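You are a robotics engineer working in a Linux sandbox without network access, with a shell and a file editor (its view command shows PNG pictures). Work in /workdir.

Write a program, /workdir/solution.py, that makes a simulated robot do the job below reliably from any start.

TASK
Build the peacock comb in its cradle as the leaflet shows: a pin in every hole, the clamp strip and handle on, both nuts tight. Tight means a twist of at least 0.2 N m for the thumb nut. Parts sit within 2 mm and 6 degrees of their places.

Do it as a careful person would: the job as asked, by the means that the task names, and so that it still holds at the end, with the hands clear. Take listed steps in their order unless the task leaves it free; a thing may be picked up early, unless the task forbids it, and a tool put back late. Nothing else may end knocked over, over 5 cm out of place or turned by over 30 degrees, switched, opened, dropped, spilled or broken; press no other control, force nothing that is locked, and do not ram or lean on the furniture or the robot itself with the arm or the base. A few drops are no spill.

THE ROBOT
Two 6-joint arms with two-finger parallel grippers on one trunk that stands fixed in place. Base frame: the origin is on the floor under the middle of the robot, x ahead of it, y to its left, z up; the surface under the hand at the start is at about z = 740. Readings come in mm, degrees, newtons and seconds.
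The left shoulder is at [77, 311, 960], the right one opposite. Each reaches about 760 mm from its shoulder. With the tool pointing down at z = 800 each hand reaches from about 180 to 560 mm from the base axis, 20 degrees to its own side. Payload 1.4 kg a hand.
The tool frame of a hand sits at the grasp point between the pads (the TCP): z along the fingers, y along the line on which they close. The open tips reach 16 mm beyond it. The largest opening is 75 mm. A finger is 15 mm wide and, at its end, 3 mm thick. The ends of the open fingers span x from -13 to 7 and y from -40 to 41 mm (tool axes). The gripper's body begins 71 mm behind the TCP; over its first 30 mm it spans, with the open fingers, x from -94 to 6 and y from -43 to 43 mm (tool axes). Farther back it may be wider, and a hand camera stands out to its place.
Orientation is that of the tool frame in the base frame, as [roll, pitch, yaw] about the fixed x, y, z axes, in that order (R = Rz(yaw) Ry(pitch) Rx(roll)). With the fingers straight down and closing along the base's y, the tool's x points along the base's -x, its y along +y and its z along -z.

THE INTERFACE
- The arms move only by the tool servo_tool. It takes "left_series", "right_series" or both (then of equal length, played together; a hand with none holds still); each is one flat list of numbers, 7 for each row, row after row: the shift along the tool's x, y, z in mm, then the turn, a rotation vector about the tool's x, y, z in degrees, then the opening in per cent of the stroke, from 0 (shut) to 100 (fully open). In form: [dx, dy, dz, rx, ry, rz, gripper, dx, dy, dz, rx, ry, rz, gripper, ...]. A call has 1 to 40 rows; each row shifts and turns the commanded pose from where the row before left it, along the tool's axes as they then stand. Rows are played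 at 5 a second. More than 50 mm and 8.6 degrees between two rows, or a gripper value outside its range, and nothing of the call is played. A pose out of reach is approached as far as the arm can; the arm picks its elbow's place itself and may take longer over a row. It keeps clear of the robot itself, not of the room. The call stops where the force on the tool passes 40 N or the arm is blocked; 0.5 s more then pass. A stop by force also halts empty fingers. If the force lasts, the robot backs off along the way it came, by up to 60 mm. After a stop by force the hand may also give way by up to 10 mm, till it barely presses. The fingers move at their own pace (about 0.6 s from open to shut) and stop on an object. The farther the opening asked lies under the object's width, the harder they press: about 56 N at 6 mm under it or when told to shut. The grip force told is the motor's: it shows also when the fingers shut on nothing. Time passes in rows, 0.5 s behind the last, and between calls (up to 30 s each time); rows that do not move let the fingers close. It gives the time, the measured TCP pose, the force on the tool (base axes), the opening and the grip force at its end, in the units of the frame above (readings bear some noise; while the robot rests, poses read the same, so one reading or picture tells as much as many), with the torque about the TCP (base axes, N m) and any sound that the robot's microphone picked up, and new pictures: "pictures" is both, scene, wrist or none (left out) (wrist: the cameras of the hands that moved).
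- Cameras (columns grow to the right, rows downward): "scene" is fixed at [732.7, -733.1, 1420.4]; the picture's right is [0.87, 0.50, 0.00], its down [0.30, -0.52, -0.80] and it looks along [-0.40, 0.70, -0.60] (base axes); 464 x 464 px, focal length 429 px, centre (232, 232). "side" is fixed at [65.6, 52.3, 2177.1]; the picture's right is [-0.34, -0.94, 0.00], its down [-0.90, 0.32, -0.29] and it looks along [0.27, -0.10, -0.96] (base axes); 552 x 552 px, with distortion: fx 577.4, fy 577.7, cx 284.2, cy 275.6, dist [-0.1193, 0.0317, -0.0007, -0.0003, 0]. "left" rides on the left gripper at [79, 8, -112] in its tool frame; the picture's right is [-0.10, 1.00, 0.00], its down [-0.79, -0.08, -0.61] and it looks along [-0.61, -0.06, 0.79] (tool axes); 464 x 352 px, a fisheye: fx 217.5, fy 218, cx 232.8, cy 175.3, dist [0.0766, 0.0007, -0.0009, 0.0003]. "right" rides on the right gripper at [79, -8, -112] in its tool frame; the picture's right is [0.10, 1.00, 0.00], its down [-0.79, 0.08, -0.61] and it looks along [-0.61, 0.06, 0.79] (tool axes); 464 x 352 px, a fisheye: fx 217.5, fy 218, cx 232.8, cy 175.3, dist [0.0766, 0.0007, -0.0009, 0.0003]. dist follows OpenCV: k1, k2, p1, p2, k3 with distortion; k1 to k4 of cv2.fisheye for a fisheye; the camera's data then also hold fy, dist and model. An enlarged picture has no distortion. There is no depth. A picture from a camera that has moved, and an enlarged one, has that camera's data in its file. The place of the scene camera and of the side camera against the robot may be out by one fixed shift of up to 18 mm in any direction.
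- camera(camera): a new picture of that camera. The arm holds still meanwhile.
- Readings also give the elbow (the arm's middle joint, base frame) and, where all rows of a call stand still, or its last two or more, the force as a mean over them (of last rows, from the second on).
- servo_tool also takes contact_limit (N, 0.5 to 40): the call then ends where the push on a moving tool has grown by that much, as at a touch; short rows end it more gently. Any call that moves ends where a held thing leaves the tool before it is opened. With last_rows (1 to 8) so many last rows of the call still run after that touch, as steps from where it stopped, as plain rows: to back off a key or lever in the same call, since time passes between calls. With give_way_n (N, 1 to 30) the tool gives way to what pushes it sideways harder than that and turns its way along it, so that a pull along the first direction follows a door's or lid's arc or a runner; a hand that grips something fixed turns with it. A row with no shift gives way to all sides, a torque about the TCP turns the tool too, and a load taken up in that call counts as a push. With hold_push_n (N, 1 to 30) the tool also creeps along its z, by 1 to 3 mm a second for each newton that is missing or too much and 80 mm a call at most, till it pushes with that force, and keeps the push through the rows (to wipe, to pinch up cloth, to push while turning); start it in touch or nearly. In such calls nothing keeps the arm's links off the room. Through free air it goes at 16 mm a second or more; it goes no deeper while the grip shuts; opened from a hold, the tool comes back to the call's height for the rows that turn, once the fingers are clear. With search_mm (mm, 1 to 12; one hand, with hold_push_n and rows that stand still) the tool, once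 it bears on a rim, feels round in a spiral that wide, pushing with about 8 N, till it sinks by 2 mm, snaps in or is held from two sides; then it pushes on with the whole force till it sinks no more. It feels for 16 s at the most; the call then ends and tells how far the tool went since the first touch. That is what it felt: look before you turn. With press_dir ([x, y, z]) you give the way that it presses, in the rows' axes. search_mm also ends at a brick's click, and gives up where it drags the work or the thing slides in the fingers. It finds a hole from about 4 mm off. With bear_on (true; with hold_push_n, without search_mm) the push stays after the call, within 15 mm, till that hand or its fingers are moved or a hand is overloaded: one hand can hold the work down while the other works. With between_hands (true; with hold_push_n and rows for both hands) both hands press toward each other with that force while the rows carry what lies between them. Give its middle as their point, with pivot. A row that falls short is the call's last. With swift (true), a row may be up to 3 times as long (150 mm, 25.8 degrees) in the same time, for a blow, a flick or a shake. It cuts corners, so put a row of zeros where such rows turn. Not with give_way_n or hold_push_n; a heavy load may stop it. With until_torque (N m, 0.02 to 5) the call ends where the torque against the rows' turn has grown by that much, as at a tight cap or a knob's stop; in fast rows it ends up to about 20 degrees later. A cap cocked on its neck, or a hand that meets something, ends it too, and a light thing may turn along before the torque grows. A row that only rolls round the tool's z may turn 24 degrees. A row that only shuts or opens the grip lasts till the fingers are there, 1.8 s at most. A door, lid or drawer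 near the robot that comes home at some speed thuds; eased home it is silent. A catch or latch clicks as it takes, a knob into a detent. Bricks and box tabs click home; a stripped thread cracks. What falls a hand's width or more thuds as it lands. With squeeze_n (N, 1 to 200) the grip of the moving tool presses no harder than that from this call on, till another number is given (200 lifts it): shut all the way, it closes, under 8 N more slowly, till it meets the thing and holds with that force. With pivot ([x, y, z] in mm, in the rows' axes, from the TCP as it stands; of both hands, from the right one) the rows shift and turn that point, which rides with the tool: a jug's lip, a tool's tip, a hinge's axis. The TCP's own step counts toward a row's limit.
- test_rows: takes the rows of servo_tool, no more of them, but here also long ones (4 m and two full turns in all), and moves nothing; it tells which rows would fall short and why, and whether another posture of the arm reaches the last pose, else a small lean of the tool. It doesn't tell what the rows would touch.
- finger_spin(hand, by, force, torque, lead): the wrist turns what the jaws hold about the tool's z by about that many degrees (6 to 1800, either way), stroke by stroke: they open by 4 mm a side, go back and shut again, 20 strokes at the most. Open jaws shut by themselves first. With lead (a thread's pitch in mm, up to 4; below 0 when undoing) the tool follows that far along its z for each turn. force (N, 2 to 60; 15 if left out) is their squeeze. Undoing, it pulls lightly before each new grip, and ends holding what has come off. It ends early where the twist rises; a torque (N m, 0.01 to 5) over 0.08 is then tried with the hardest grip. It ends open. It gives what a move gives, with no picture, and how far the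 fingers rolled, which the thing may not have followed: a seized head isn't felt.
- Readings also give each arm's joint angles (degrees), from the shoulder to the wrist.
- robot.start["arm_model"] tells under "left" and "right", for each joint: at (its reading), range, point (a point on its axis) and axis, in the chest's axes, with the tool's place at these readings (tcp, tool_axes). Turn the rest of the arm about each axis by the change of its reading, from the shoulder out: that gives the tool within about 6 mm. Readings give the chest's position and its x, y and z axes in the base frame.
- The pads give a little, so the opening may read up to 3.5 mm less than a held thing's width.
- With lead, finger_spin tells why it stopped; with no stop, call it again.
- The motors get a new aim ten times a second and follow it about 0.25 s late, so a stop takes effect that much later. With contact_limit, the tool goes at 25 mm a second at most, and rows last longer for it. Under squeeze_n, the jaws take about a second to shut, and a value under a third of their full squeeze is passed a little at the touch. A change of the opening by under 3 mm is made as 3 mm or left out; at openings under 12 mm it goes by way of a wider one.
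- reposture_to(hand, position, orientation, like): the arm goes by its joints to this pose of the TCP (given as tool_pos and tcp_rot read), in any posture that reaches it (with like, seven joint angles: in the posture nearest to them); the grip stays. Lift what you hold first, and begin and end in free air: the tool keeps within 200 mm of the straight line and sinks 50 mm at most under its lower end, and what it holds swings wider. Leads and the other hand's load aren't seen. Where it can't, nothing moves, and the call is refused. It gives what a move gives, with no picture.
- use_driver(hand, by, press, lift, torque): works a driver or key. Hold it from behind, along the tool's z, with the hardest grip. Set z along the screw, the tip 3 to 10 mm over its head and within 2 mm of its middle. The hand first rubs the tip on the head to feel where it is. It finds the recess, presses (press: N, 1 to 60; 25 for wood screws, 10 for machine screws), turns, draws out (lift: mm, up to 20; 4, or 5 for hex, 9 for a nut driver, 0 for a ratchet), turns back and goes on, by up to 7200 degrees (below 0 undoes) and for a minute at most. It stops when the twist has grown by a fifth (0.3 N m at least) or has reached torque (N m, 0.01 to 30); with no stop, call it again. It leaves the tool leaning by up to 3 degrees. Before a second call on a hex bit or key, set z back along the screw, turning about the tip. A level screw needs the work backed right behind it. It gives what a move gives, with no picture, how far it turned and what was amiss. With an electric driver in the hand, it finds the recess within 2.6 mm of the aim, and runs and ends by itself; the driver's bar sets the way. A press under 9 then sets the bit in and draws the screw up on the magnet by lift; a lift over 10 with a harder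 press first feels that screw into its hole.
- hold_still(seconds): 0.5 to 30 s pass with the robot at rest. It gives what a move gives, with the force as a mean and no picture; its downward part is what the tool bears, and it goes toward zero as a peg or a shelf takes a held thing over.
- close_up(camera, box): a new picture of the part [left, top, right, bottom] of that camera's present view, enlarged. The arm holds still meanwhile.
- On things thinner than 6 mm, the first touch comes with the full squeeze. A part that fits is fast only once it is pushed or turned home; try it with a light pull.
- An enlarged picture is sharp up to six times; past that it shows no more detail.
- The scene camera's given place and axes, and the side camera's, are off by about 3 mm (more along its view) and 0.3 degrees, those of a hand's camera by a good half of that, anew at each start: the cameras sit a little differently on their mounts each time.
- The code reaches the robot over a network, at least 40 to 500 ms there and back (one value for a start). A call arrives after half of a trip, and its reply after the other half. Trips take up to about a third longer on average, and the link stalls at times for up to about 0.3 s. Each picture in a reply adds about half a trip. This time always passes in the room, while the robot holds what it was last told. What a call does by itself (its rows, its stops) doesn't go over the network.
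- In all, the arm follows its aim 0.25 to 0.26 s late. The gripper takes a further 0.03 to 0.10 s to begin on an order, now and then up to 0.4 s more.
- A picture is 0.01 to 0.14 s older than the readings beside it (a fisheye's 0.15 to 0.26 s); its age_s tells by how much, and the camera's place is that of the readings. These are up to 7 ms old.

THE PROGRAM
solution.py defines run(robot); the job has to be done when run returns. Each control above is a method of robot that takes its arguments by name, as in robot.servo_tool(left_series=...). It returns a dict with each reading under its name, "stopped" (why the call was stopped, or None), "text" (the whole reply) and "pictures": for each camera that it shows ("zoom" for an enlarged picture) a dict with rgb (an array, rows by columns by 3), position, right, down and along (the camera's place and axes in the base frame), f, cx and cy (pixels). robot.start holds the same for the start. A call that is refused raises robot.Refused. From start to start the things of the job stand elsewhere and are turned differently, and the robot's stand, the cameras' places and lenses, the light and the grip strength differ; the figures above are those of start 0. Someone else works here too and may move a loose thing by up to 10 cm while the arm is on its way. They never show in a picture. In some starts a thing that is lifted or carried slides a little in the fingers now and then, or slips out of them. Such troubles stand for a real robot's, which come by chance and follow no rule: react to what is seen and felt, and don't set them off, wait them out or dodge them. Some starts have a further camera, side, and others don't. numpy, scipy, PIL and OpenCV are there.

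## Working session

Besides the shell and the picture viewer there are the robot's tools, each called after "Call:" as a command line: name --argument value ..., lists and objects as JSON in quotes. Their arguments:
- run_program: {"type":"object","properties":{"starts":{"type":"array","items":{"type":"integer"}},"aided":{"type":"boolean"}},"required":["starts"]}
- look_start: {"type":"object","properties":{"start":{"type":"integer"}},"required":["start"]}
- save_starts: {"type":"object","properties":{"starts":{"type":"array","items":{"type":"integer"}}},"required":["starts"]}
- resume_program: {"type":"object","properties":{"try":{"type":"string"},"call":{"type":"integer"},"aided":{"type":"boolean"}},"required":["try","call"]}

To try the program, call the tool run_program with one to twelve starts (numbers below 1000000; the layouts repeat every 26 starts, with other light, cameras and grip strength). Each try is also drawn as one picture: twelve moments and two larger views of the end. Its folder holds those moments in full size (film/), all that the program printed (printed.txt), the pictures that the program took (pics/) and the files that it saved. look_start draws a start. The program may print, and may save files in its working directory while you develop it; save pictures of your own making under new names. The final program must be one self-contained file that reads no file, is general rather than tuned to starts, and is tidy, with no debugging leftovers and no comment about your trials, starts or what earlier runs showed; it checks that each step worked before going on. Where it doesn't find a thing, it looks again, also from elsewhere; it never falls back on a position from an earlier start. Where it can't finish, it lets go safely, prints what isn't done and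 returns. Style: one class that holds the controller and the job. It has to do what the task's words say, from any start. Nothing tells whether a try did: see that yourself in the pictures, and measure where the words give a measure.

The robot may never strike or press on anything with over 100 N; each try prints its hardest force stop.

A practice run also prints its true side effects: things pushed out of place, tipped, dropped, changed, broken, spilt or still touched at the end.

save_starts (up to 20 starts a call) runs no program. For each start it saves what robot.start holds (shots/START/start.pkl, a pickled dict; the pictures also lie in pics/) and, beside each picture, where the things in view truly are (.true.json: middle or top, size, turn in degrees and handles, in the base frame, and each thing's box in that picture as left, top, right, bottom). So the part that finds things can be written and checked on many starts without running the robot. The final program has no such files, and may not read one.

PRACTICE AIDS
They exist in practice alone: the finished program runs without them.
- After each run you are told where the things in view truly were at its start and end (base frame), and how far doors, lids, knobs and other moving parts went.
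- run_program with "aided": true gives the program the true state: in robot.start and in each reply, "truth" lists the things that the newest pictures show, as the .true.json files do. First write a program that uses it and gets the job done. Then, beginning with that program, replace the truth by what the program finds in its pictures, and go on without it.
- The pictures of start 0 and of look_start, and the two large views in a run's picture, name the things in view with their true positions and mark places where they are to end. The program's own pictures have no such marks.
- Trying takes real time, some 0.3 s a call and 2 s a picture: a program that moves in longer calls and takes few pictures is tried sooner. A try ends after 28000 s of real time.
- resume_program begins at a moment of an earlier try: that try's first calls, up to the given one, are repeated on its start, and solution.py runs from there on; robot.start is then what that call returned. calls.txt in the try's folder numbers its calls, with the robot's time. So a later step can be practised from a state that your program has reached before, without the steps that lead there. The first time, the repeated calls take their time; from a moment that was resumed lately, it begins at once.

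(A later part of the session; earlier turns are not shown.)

```bash
cd /workdir && ls && cat mk.sh && wc -l src/*.py && cat src/a_core.py src/b_kit.py
```

```text
__pycache__
base.py
dev_hooks.py
dv.py
exp
geo.py
kin.py
mk.sh
mont.py
pics
runs
shots
solution.py
src
start0
tmp
#!/bin/bash
# mk.sh [experiment file]: builds solution.py with dev hooks; mk.sh final: without
cd /workdir
if [ "$1" = final ]; then cat src/*.py > solution.py; else cat src/*.py $1 dev_hooks.py > solution.py; fi
python3 -m py_compile solution.py && wc -l solution.py
  139 src/a_core.py
   67 src/b_kit.py
  195 src/c_vision.py
   96 src/d_arm.py
  216 src/e_ctrl.py
  109 src/f_job.py
  822 total
"""Builds the peacock comb: eight pins, the clamp strip, the handle and two thumb nuts.

The arms' readings are too coarse for this, so the hand cameras are used as the measure: shapes of
the kit are fitted to the edges in their pictures. All poses are 4 x 4 matrices in mm. The kit frame
has its origin on the floor under the middle of the comb bar, y along the bar and z up.
"""
from functools import lru_cache
from types import SimpleNamespace

import cv2
import numpy as np
from scipy.spatial import ConvexHull
from scipy.spatial.transform import Rotation

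X, Y, Z = np.eye(3)
DEG = np.pi / 180


# ---------------------------------------------------------------- poses

def unit(v):
    return v / (np.linalg.norm(v, axis=-1, keepdims=True) + 1e-12)


def frame(p=(0, 0, 0), R=None):
    T = np.eye(4)
    T[:3, 3] = p
    if R is not None:
        T[:3, :3] = R
    return T


def spin(vector):
    """Rotation matrix of a rotation vector in degrees."""
    return Rotation.from_rotvec(np.asarray(vector, float) * DEG).as_matrix()


def turn_of(R):
    """Rotation vector, in degrees, of a rotation matrix."""
    return Rotation.from_matrix(R).as_rotvec() / DEG


def inv(T):
    return frame(-T[:3, :3].T @ T[:3, 3], T[:3, :3].T)


def at(T, points):
    return np.asarray(points, float) @ T[:3, :3].T + T[:3, 3]


def nudge(step, pivot):
    """The motion that turns by step[3:] about the pivot and shifts by step[:3]."""
    R = spin(step[3:])
    return frame(pivot + step[:3] - R @ pivot, R)


def between(A, B, pivot):
    """The step that takes pose A to pose B, about the pivot."""
    D = B @ inv(A)
    return np.r_[at(D, pivot) - pivot, turn_of(D[:3, :3])]


def lean(heading, pitch, roll=0.0):
    """Tool axes with the fingers pitched from straight down toward the heading."""
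    return spin(Z * heading) @ spin(-Y * pitch) @ spin(X * roll) @ np.diag([-1.0, 1.0, -1.0])


def spread(shift, turn, axes=np.eye(3)):
    """Covariance of a step with these deviations along and about the given axes."""
    A = np.kron(np.eye(2), axes)
    return A @ np.diag(np.r_[np.broadcast_to(shift, 3), np.broadcast_to(turn, 3)] ** 2) @ A.T


# ---------------------------------------------------------------- shapes

UNKNOWN, MAPLE, PLY, TABLE, WALNUT, HOLE, RED, BRASS, STEEL, ROBOT = range(10)
SHADE = np.array([0, 1, 1, -1, -1, -1, -1, 0, 0, -1])


def solid(points, material, flank=None):
    """A convex solid: its face planes with their materials, and its edges cut into short pieces."""
    points = np.asarray(points, float)
    hull = ConvexHull(points)
    pieces = []
    for i, (corners, others) in enumerate(zip(hull.simplices, hull.neighbors)):
        for k, j in enumerate(others):
            m, n = hull.equations[i, :3], hull.equations[j, :3]
            if i < j and m @ n < 0.9999:
                a, b = points[np.delete(corners, k)]
                cuts = np.linspace(a, b, int(np.linalg.norm(b - a) / 6) + 2)
                pieces += [(p, q, m, n) for p, q in zip(cuts, cuts[1:])]
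    middle = (points.min(0) + points.max(0)) / 2
    planes = np.unique(hull.equations.round(5), axis=0)
    return SimpleNamespace(planes=planes, edges=np.array(pieces), points=points,
                           middle=middle, radius=np.linalg.norm(points - middle, axis=1).max(),
                           materials=np.where(planes[:, 2] > 0.9, material, flank or material))


def block(xs, ys, zs, material, flank=None):
    return solid([(x, y, z) for x in xs for y in ys for z in zs], material, flank)


def turned(profile, material, place=(0, 0, 0), axes=np.eye(3), sides=24):
    """A convex solid of revolution from (radius, height) pairs."""
    angles = np.arange(sides) * 2 * np.pi / sides
    grow = 2 / (1 + np.cos(np.pi / sides))
    points = [(grow * r * np.cos(a), grow * r * np.sin(a), z) for r, z in profile for a in angles]
    return solid(at(frame(place, axes), points), material)


def shape(solids):
    return SimpleNamespace(solids=solids, edges=np.concatenate([s.edges for s in solids]),
                           points=np.concatenate([s.points for s in solids]))


def cast(origin, rays, scene):
    """Distance, material and face normal where each ray first meets the (shape, pose) pairs."""
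    reach = np.full(len(rays), np.inf)
    material = np.zeros(len(rays), int)
    normal = np.zeros((len(rays), 3))
    for body, T in scene:
        o, d = at(inv(T), origin), rays @ T[:3, :3]
        for s in body.solids:
            c = s.middle - o
            near = np.flatnonzero(c @ c - (d @ c) ** 2 < s.radius ** 2)
            if not len(near):
                continue
            slope = d[near] @ s.planes[:, :3].T + 1e-12
            t = -(s.planes[:, :3] @ o + s.planes[:, 3]) / slope
            entries = np.where(slope < 0, t, -np.inf)
            enter = entries.max(1)
            hit = (enter < np.where(slope > 0, t, np.inf).min(1)) & (enter > 0) & (enter < reach[near])
            reach[near[hit]] = enter[hit]
            face = entries[hit].argmax(1)
            material[near[hit]] = s.materials[face]
            normal[near[hit]] = s.planes[face, :3] @ T[:3, :3].T
    return reach, material, normal


# ---------------------------------------------------------------- the kit's measures

TABLE_TOP, BOARD_TOP, BAR_TOP, STUD_TOP = 740.0, 753.0, 808.8, 846.3
RACK_TOP = 807.0
BOARD_X, BOARD_Y = (-180.0, 119.6), (-410.0, 410.0)
SIDES = {'left': 1, 'right': -1}
NEAR_ROW = [(-11.0, y) for y in (77.0, 33.0, -11.0, -55.0)]
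FAR_ROW = [(11.0, y) for y in (55.0, 11.0, -33.0, -77.0)]
RACK_X, RACK_Y = 20.0, (200.0, 242.0, 284.0, 326.0)
STUD_Y = 108.0
PIN_HEAD, PIN_SHANK = 12.0, 50.0
STRIP_THICK, FOOT_THICK, NUT_HIGH, NUT_WIDE = 8.0, 3.0, 15.0, 26.0
GRIP_HEIGHT = 34.0


def bore(radius, x, y, z):
    return turned([(radius, -0.02), (radius, 0.02)], HOLE, (x, y, z), sides=16)


def kit_shape():
    solids = [block(BOARD_X, BOARD_Y, (TABLE_TOP, BOARD_TOP), PLY, TABLE),
              block((-21, 21), (-125, 125), (795, BAR_TOP), MAPLE)]
    for s in (1, -1):
        solids += [block((-30, 30), (94 * s, 136 * s), (BOARD_TOP, 795), WALNUT),
                   block((-30, 30), (125.5 * s, 136 * s), (795, 803.7), WALNUT),
                   block((-30, -21.5), (94 * s, 125.5 * s), (795, 803.7), WALNUT),
                   block((21.5, 30), (94 * s, 125.5 * s), (795, 803.7), WALNUT),
                   block((8, 32), (175 * s, 351 * s), (793, RACK_TOP), WALNUT),
                   block((8, 32), (175 * s, 185 * s), (BOARD_TOP, 793), WALNUT),
                   block((8, 32), (341 * s, 351 * s), (BOARD_TOP, 793), WALNUT),
                   turned([(3, BAR_TOP), (3, 841.5), (1, STUD_TOP)], STEEL, (0, STUD_Y * s, 0), sides=16)]
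    return shape(solids)


def finger_solids(gap, sections):
    """Both fingers between cross-sections, each given as its z, its front x and its thickness there."""
    def corners(side, z, front, thick):
        back = -7.1 - 0.79 * (15.3 - z)
        return [(x, side * (y + gap / 2), z) for x, t in ((front, thick), (back, min(thick, 2))) for y in (0, t)]
    return [solid([c for section in part for c in corners(side, *section)], ROBOT) for side in (1, -1) for part in sections]


FINGER_END = [(16.1, 5.2, 1.1), (12, 7.3, 1.8), (-14.1, 7.3, 6.33)]
FINGER_ROOT = [(-14.1, 7.3, 6.33), (-66, 7.3, 28)]


@lru_cache(maxsize=None)
def hand_shape(gap):
    """The fingers, the gripper's body, the wrist and the camera, in the tool frame."""
    return shape(finger_solids(gap, (FINGER_END, FINGER_ROOT))
                 + [block((-94, 6), (-48, 48), (-101, -66), ROBOT), block((-78, -10), (-34, 34), (-200, -101), ROBOT),
                    block((6, 93), (-22, 22), (-132, -97), ROBOT)])


KIT = kit_shape()
DESK = shape([block((-240, 500), (-700, 700), (700, TABLE_TOP), TABLE)])
PIN = shape([turned([(6, 0), (6, PIN_HEAD)], BRASS),
             turned([(0.25, -PIN_SHANK), (1, 4 - PIN_SHANK), (1, 0)], STEEL, sides=12)])
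STRIP = shape([block((-19, 19), (-125, 125), (0, STRIP_THICK), WALNUT)]
              + [bore(3.75, 0, STUD_Y * s, STRIP_THICK) for s in (1, -1)])
HANDLE = shape([block((-11, 11), (63 * s, 121 * s), (0, FOOT_THICK), BRASS) for s in (1, -1)]
               + [block((-11, 11), (63 * s, 66 * s), (FOOT_THICK, 44), BRASS) for s in (1, -1)]
               + [turned([(7, -63), (9.5, -35), (10, 0), (9.5, 35), (7, 63)], RED, (0, 0, GRIP_HEIGHT), spin(X * 90))])
NUT = shape([turned([(12.8, 5), (12.8, NUT_HIGH - 1), (12.2, NUT_HIGH)], BRASS, sides=32), turned([(7.5, 0), (7.5, 5)], BRASS),
             bore(3.1, 0, 0, NUT_HIGH)])
```

```bash
cd /workdir && cat src/c_vision.py src/d_arm.py
```

```text
# ---------------------------------------------------------------- pictures

def make_view(picture):
    """A picture with its lens; its pose is the camera's as read, in the base frame."""
    axes = np.array([picture['right'], picture['down'], picture['along']], float).T
    rgb = np.asarray(picture['rgb'])[:, :, :3].astype(np.float32)
    return SimpleNamespace(
        rgb=rgb, smooth=cv2.GaussianBlur(rgb, (0, 0), 0.6), maps={},
        pose=frame(picture['position'], Rotation.from_matrix(axes).as_matrix()),
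        f=np.array([picture['f'], picture.get('fy', picture['f'])], float),
        centre=np.array([picture['cx'], picture['cy']], float) - 0.5,
        lens=picture.get('model'), dist=picture.get('dist'), size=np.array(rgb.shape[1::-1]))


def project(view, points):
    """Pixels of points; those behind the camera land far outside the picture."""
    x, y, z = np.moveaxis((points - view.pose[:3, 3]) @ view.pose[:3, :3], -1, 0)
    r = np.hypot(x, y) + 1e-9
    if view.lens == 'fisheye':
        k = view.dist
        t = np.arctan2(r, z)
        seen = t < 1.0
        scale = t * (1 + t * t * (k[0] + t * t * (k[1] + t * t * (k[2] + t * t * k[3])))) / r
        x, y = x * scale, y * scale
    else:
        seen = z > r * (0.8 if view.lens else 0.2)
        z = np.where(seen, z, 1e9)
        x, y = x / z, y / z
        if view.lens:
            k1, k2, p1, p2, k3 = view.dist
            s = x * x + y * y
            scale = 1 + s * (k1 + s * (k2 + s * k3))
            x, y = (x * scale + 2 * p1 * x * y + p2 * (s + 2 * x * x),
                    y * scale + 2 * p2 * x * y + p1 * (s + 2 * y * y))
    return np.where(seen[..., None], np.stack([x, y], -1) * view.f + view.centre, -1e4)


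def inside(view, pixels, margin=2):
    return ((pixels > margin) & (pixels < view.size - 1 - margin)).all(-1)


def sample(image, pixels):
    """Interpolated picture values at an array of pixels (rows by columns by 2)."""
    return cv2.remap(image, pixels.astype(np.float32), None, cv2.INTER_LINEAR, borderMode=cv2.BORDER_REPLICATE)


def outline(view, body, T, others=(), spacing=3.0):
    """Points on the edges of a shape that should show in the view, with the kind of each edge."""
    eye = view.pose[:3, 3]
    a, b, m, n = np.moveaxis(body.edges, 1, 0)
    to_eye = at(inv(T), eye) - a
    front_m, front_n = (m * to_eye).sum(1) > 0, (n * to_eye).sum(1) > 0
    keep = (front_m != front_n) | (front_m & ((m * n).sum(1) < 0.5))
    a, b = at(T, a[keep]), at(T, b[keep])
    ua, ub = project(view, a), project(view, b)
    keep = (inside(view, ua) | inside(view, ub)) & (np.minimum(ua, ub) > -9e3).all(1)
    a, b, length = a[keep], b[keep], np.linalg.norm(ub - ua, axis=1)[keep] + 1e-9
    marks = np.arange(spacing / 2, length.sum(), spacing)
    k = np.searchsorted(np.cumsum(length), marks)
    points = b[k] + (a[k] - b[k]) * ((np.cumsum(length)[k] - marks) / length[k])[:, None]
    along = unit(b[k] - a[k])
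    rays = unit(points - eye)
    across = unit(np.cross(rays, along))
    aside = across * 1.0 / view.f[0]
    reach, material, normal = cast(eye, unit(np.r_[rays - aside, rays + aside, rays]), [(body, T), *others])
    material, normal = material.reshape(3, -1)[:2], normal.reshape(3, -1, 3)
    visible = reach[2 * len(rays):] > np.linalg.norm(points - eye, axis=1) - 0.5
    same = material[0] == material[1]
    fold = (normal[0] * normal[1]).sum(1) < 0.7
    sign = (SHADE[material[1]] - SHADE[material[0]]) // 2 * (SHADE[material].prod(0) != 0)
    weight = np.where(sign != 0, 1.0, np.where(same, 0.4, 0.7))
    keep = visible & (~same | fold) & inside(view, project(view, points))
    return SimpleNamespace(points=points[keep], along=along[keep], across=across[keep], sign=sign[keep],
                           weight=weight[keep], material=material.T[keep])


def normals(view, points, along, across):
    """Pixels of edge points, and the picture's direction across each edge."""
    u = project(view, points)
    t = unit(project(view, points + along * 0.1) - u)
    n = np.stack([-t[..., 1], t[..., 0]], -1)
    side = ((project(view, points + across * 0.1) - u) * n).sum(-1, keepdims=True)
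    return u, n * np.sign(side)


def edge_candidates(view, line, u, n, reach, count=4):
    """The strongest steps in the picture across each edge point: offsets in pixels, and strengths."""
    offsets = np.arange(-reach - 2, reach + 2.5, 1.0)
    t = np.stack([-n[:, 1], n[:, 0]], 1)
    pixels = u[:, None] + n[:, None] * offsets[:, None]
    profile = sum(sample(view.smooth, pixels + t[:, None] * s) for s in (-1, 0, 1)) / 3
    step = (profile[:, 2:] - profile[:, :-2]) / 2
    slope = np.where(line.sign[:, None] != 0, step.mean(2) * line.sign[:, None], np.sqrt((step ** 2).mean(2)))
    slope = np.maximum(slope, 0) * inside(view, pixels[:, 1:-1], 1)
    before, here, after = slope[:, :-2], slope[:, 1:-1], slope[:, 2:]
    contrast = here / (profile[:, 2:-2].mean(2) + 15)
    strength = np.where((here >= before) & (here > after), contrast ** 2 / (contrast ** 2 + 0.06 ** 2), 0)
    place = offsets[2:-2] + (after - before) / (2 * np.maximum(2 * here - before - after, 1e-6))
    best = np.argsort(-strength * (1 + 0.1 * contrast), axis=1)[:, :count]
    return np.take_along_axis(np.clip(place, -99, 99), best, 1), np.take_along_axis(strength, best, 1)


def fit(views, body, T, cov, pivot=None, others=(), spacing=3.0, passes=(10, 4, 2), guess=None, starts=24):
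    """Moves a shape from pose T, within the covariance, onto the edges in the views.

    The result has the pose, its covariance, and the share of the expected edges that was found.
    """
    pivot = T[:3, 3].copy() if pivot is None else pivot
    prior, T = T, T if guess is None else guess
    stiffness = np.linalg.inv(cov + np.eye(6) * 1e-8)
    random = np.random.default_rng(0)
    result = SimpleNamespace(pose=T, cov=cov, found=0.0, count=0, support=0.0)
    for index, reach in enumerate(passes):
        rows = []
        base = between(prior, T, pivot)
        moved = pivot + base[:3]
        for view in views:
            line = outline(view, body, T, [*others, *getattr(view, 'hidden', ())], spacing)
            if len(line.points):
                u, n = normals(view, line.points, line.along, line.across)
                slide = np.stack([((project(view, line.points + e * 0.05) - u) * n).sum(1) / 0.05 for e in (X, Y, Z)], 1)
                rows.append((np.c_[slide, np.cross(line.points - moved, slide) * DEG], line.weight,
                             *edge_candidates(view, line, u, n, reach)))
        if not rows:
            return result
        J, weight, place, strength = (np.concatenate(c) for c in zip(*rows))
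        trust = weight * min(1.0, 150 / len(J))
        steps = np.zeros((1, 6))
        if index == 0:
            tries = random.multivariate_normal(np.zeros(6), cov, starts)
            size = np.sqrt(((tries @ J.T) ** 2).mean(1, keepdims=True))
            steps = np.r_[steps, tries * np.minimum(1, 0.5 * reach / (size + 1e-9))]
        for width in np.geomspace(max(0.3 * reach, 0.8), max(0.1 * reach, 0.6), 8):
            miss = place - (steps @ J.T)[:, :, None]
            match = strength * np.exp(-0.5 * (miss / width) ** 2)
            pull = trust[:, None] * match / (match.sum(2, keepdims=True) + 0.25) / width ** 2
            H = np.einsum('mn,ni,nj->mij', pull.sum(2), J, J, optimize=True) + stiffness
            steps = np.linalg.solve(H, ((pull * place).sum(2) @ J - stiffness @ base)[:, :, None])[:, :, 0]
        total = steps + base
        score = np.log1p(match.sum(2) / 0.25) @ trust - 0.5 * ((total @ stiffness) * total).sum(1)
        best = score.argmax()
        T = nudge(steps[best], moved) @ T
        hits = match[best].max(1)
        result = SimpleNamespace(pose=T, cov=np.linalg.inv(H[best]), found=hits @ weight / weight.sum(),
                                 count=len(J), support=hits @ weight)
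    return result


def edge_maps(view, blur):
    """How near each pixel is to a step of brightness (12 directions) or of colour (12 more)."""
    if blur not in view.maps:
        level = cv2.GaussianBlur(view.rgb.mean(2), (0, 0), 1.5) + 15
        gx, gy = (cv2.Sobel(view.smooth, cv2.CV_32F, *d) / 8 / level[:, :, None] for d in ((1, 0), (0, 1)))
        steps = [gx * np.cos(a) + gy * np.sin(a) for a in np.arange(12) * np.pi / 6]
        full = np.sqrt((gx ** 2 + gy ** 2).mean(2))
        maps = []
        for step in [np.maximum(s.mean(2), 0) for s in steps] + [np.sqrt((s ** 2).mean(2)) for s in steps]:
            strength = (step ** 2 / (step ** 2 + 0.08 ** 2) * (step > 0.88 * full)).astype(np.float32)
            near = cv2.GaussianBlur(cv2.dilate(strength, np.ones((blur | 1,) * 2, np.uint8)), (0, 0), blur / 2)
            maps.append(near - 0.7 * cv2.blur(near, (8 * blur + 1,) * 2))
        view.maps[blur] = np.array(maps)
    return view.maps[blur]


def rate(view, line, motions, blur):
    """How well an outline lies on the picture's edges after each of many rigid motions."""
    scores = []
    for M in np.array_split(motions, len(motions) * len(line.points) // 200000 + 1):
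        R = M[:, :3, :3].transpose(0, 2, 1)
        u, n = normals(view, line.points @ R + M[:, None, :3, 3], line.along @ R, line.across @ R)
        angle = np.arctan2(n[..., 1], n[..., 0]) + np.pi * (line.sign < 0)
        kind = np.round(angle / (np.pi / 6)).astype(int) % 12 + 12 * (line.sign == 0)
        seen = inside(view, u)
        column, row = np.moveaxis(np.round(u).astype(int) * seen[..., None], -1, 0)
        scores.append((edge_maps(view, blur)[kind, row, column] * seen) @ line.weight)
    return np.concatenate(scores)


def search(views, body, T, cov, pivot, others=(), spacing=6.0, count=3000, blurs=(6, 4, 3), keep=4):
    """The few best poses of a shape within a wide covariance, by trying many."""
    random = np.random.default_rng(0)
    lines = [outline(v, body, T, [*others, *getattr(v, 'hidden', ())], spacing) for v in views]
    steps = random.multivariate_normal(np.zeros(6), cov, count)
    for index, blur in enumerate(blurs):
        if index:
            parents = np.repeat(steps[:count // 100], 30, 0)
            steps = np.r_[steps[:count // 100], parents + random.multivariate_normal(np.zeros(6), cov, len(parents)) * 0.35 ** index]
        motions = np.tile(np.eye(4), (len(steps), 1, 1))
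        motions[:, :3, :3] = spin(steps[:, 3:])
        motions[:, :3, 3] = pivot + steps[:, :3] - motions[:, :3, :3] @ pivot
        order = np.argsort(-sum(rate(v, line, motions, blur) for v, line in zip(views, lines)))
        steps, motions = steps[order], motions[order]
    return [M @ T for M in motions[:keep]]


# ---------------------------------------------------------------- the arm's chain

JOINTS = [0, 1, 3, 4, 5, 6]
STROKE = 75.0


def read_pose(reply, name):
    return frame(reply[name + '_tool_pos'], Rotation.from_euler('xyz', reply[name + '_tcp_rot'], degrees=True).as_matrix())


def make_chain(model, chest):
    return SimpleNamespace(
        zero=np.array(model['at'])[JOINTS], limits=np.array(model['range'])[JOINTS],
        points=np.array(model['point'])[JOINTS] + chest, axes=unit(np.array(model['axis'])[JOINTS]),
        tool=frame(np.array(model['tcp']) + chest, Rotation.from_matrix(np.array(model['tool_axes']).T).as_matrix()))


def forward(chain, q):
    """Tool pose, its step for one degree of each joint, and the points on the joints' axes."""
    T, points, axes = np.eye(4), [], []
    for R, point, axis in zip(spin(chain.axes * (q - chain.zero)[:, None]), chain.points, chain.axes):
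        points.append(at(T, point))
        axes.append(T[:3, :3] @ axis)
        T = T @ frame(point - R @ point, R)
    T = T @ chain.tool
    return T, np.r_[np.cross(axes, T[:3, 3] - np.array(points)).T * DEG, np.array(axes).T], np.array(points)


def inverse(chain, goal, q, margin=0.0):
    """Joint angles for a tool pose, from a guess; and by how much they miss it."""
    weight = np.array([1, 1, 1, 4, 4, 4.0])
    low, high = chain.limits[:, 0] + margin, chain.limits[:, 1] - margin
    low[2] = max(low[2], 5 * margin)
    for _ in range(40):
        T, J, _ = forward(chain, q)
        miss = between(T, goal, T[:3, 3]) * weight
        if np.linalg.norm(miss) < 0.01:
            break
        J = J * weight[:, None]
        step = np.linalg.solve(J.T @ J + 0.01 * np.eye(6), J.T @ miss)
        q = np.clip(q + step * min(1, 20 / np.abs(step).max()), low, high)
    return q, np.linalg.norm(miss)


def torques(chain, q):
    """Roughly what gravity puts on each joint, in N m."""
    T, J, points = forward(chain, q)
    places = [points[0], points[1:3].mean(0), points[2:4].mean(0), points[4], points[5], at(T, (-44, 0, -90))]
    weights = np.outer([0, 1.2, 1.3, 0.45, 0.4, 0.7], -9.81e-3 * Z)
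    return np.array([np.cross(places[j:] - points[j], weights[j:]).sum(0) @ J[3:, j] for j in range(6)])


# What the readings miss is learnt as seven blocks of six numbers: the joints' zero errors, their sag,
# their play and their scale errors, then a step of the base, one of the tool and a passing rest.
ERROR_START = np.r_[np.zeros(12), -0.16, -0.05, -0.03, 0, -0.05, -0.03, np.zeros(24)]
PASSING = np.array([0.5, 0.5, 0.5, 0.12, 0.12, 0.12])
ERROR_SPREAD = np.r_[[2.5] * 6, 0.1, 0.15, 0.15, 0.6, 0.6, 0.6, [0.04] * 6, [0.4] * 6,
                     9, 9, 3, 0.3, 0.3, 0.8, 2, 2, 2, 0.3, 0.3, 0.3, PASSING]
MID_POSTURE = np.array([0, 40, 85, 40, 90, 0])
PLAY = 0.3

# The lag of a joint behind its command: a bias, its growth with load, the friction band, and a
# passing part for either direction.
DRAG_START = np.array([[0, 0, band, 0, 0] for band in (0.26, 0.88, 0.46, 0.44, 0.34, 0.39)], float)
DRAG_SPREAD = np.array([0.2, 0.03, 0.15, 0.12, 0.12])
SCATTER = np.array([0.1, 0.15, 0.25, 0.27, 0.15, 0.13])
LEAST_STEP = np.array([0.06, 0.2, 0.2, 0.35, 0.25, 0.25])


def true_pose(hand, q, slack):
    """The tool's pose in the kit frame at these readings, and its slopes by joints and by errors."""
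    zero, sag, play, scale, base, mount, rest = hand.error.reshape(7, 6)
    load, swing = torques(hand.chain, q), (q - MID_POSTURE) / 50
    T, J, _ = forward(hand.chain, q + zero + sag * load + play * slack + scale * swing)
    B = nudge(base, BAR_TOP * Z) @ hand.to_kit
    T = B @ T @ nudge(mount, np.zeros(3))
    J = np.kron(np.eye(2), B[:3, :3]) @ J
    lever = np.eye(6)
    lever[:3, 3:] = np.cross(np.eye(3), T[:3, 3] - BAR_TOP * Z).T * DEG
    slopes = np.c_[J, J * load, J * slack, J * swing, lever, np.kron(np.eye(2), T[:3, :3]), np.eye(6)]
    return nudge(rest, T[:3, 3]) @ T, J, slopes


def drag_terms(chain, q, sense):
    return np.c_[np.ones(6), torques(chain, q), sense, sense > 0, sense < 0]


def demands(T, points, across, up, turn, slide=-Z):
    """Weights on a step of the tool: the points may miss by so many mm, if they can still slide there."""
    rows = [np.c_[np.zeros((3, 3)), np.eye(3) / turn]]
    for point in np.atleast_2d(points):
        moves = np.c_[np.eye(3), np.cross(np.eye(3), point - T[:3, 3]).T * DEG]
        rows += [(moves[:2] - np.outer(slide[:2] / slide[2], moves[2])) / across, moves[2:] / up]
    return np.concatenate(rows)
```

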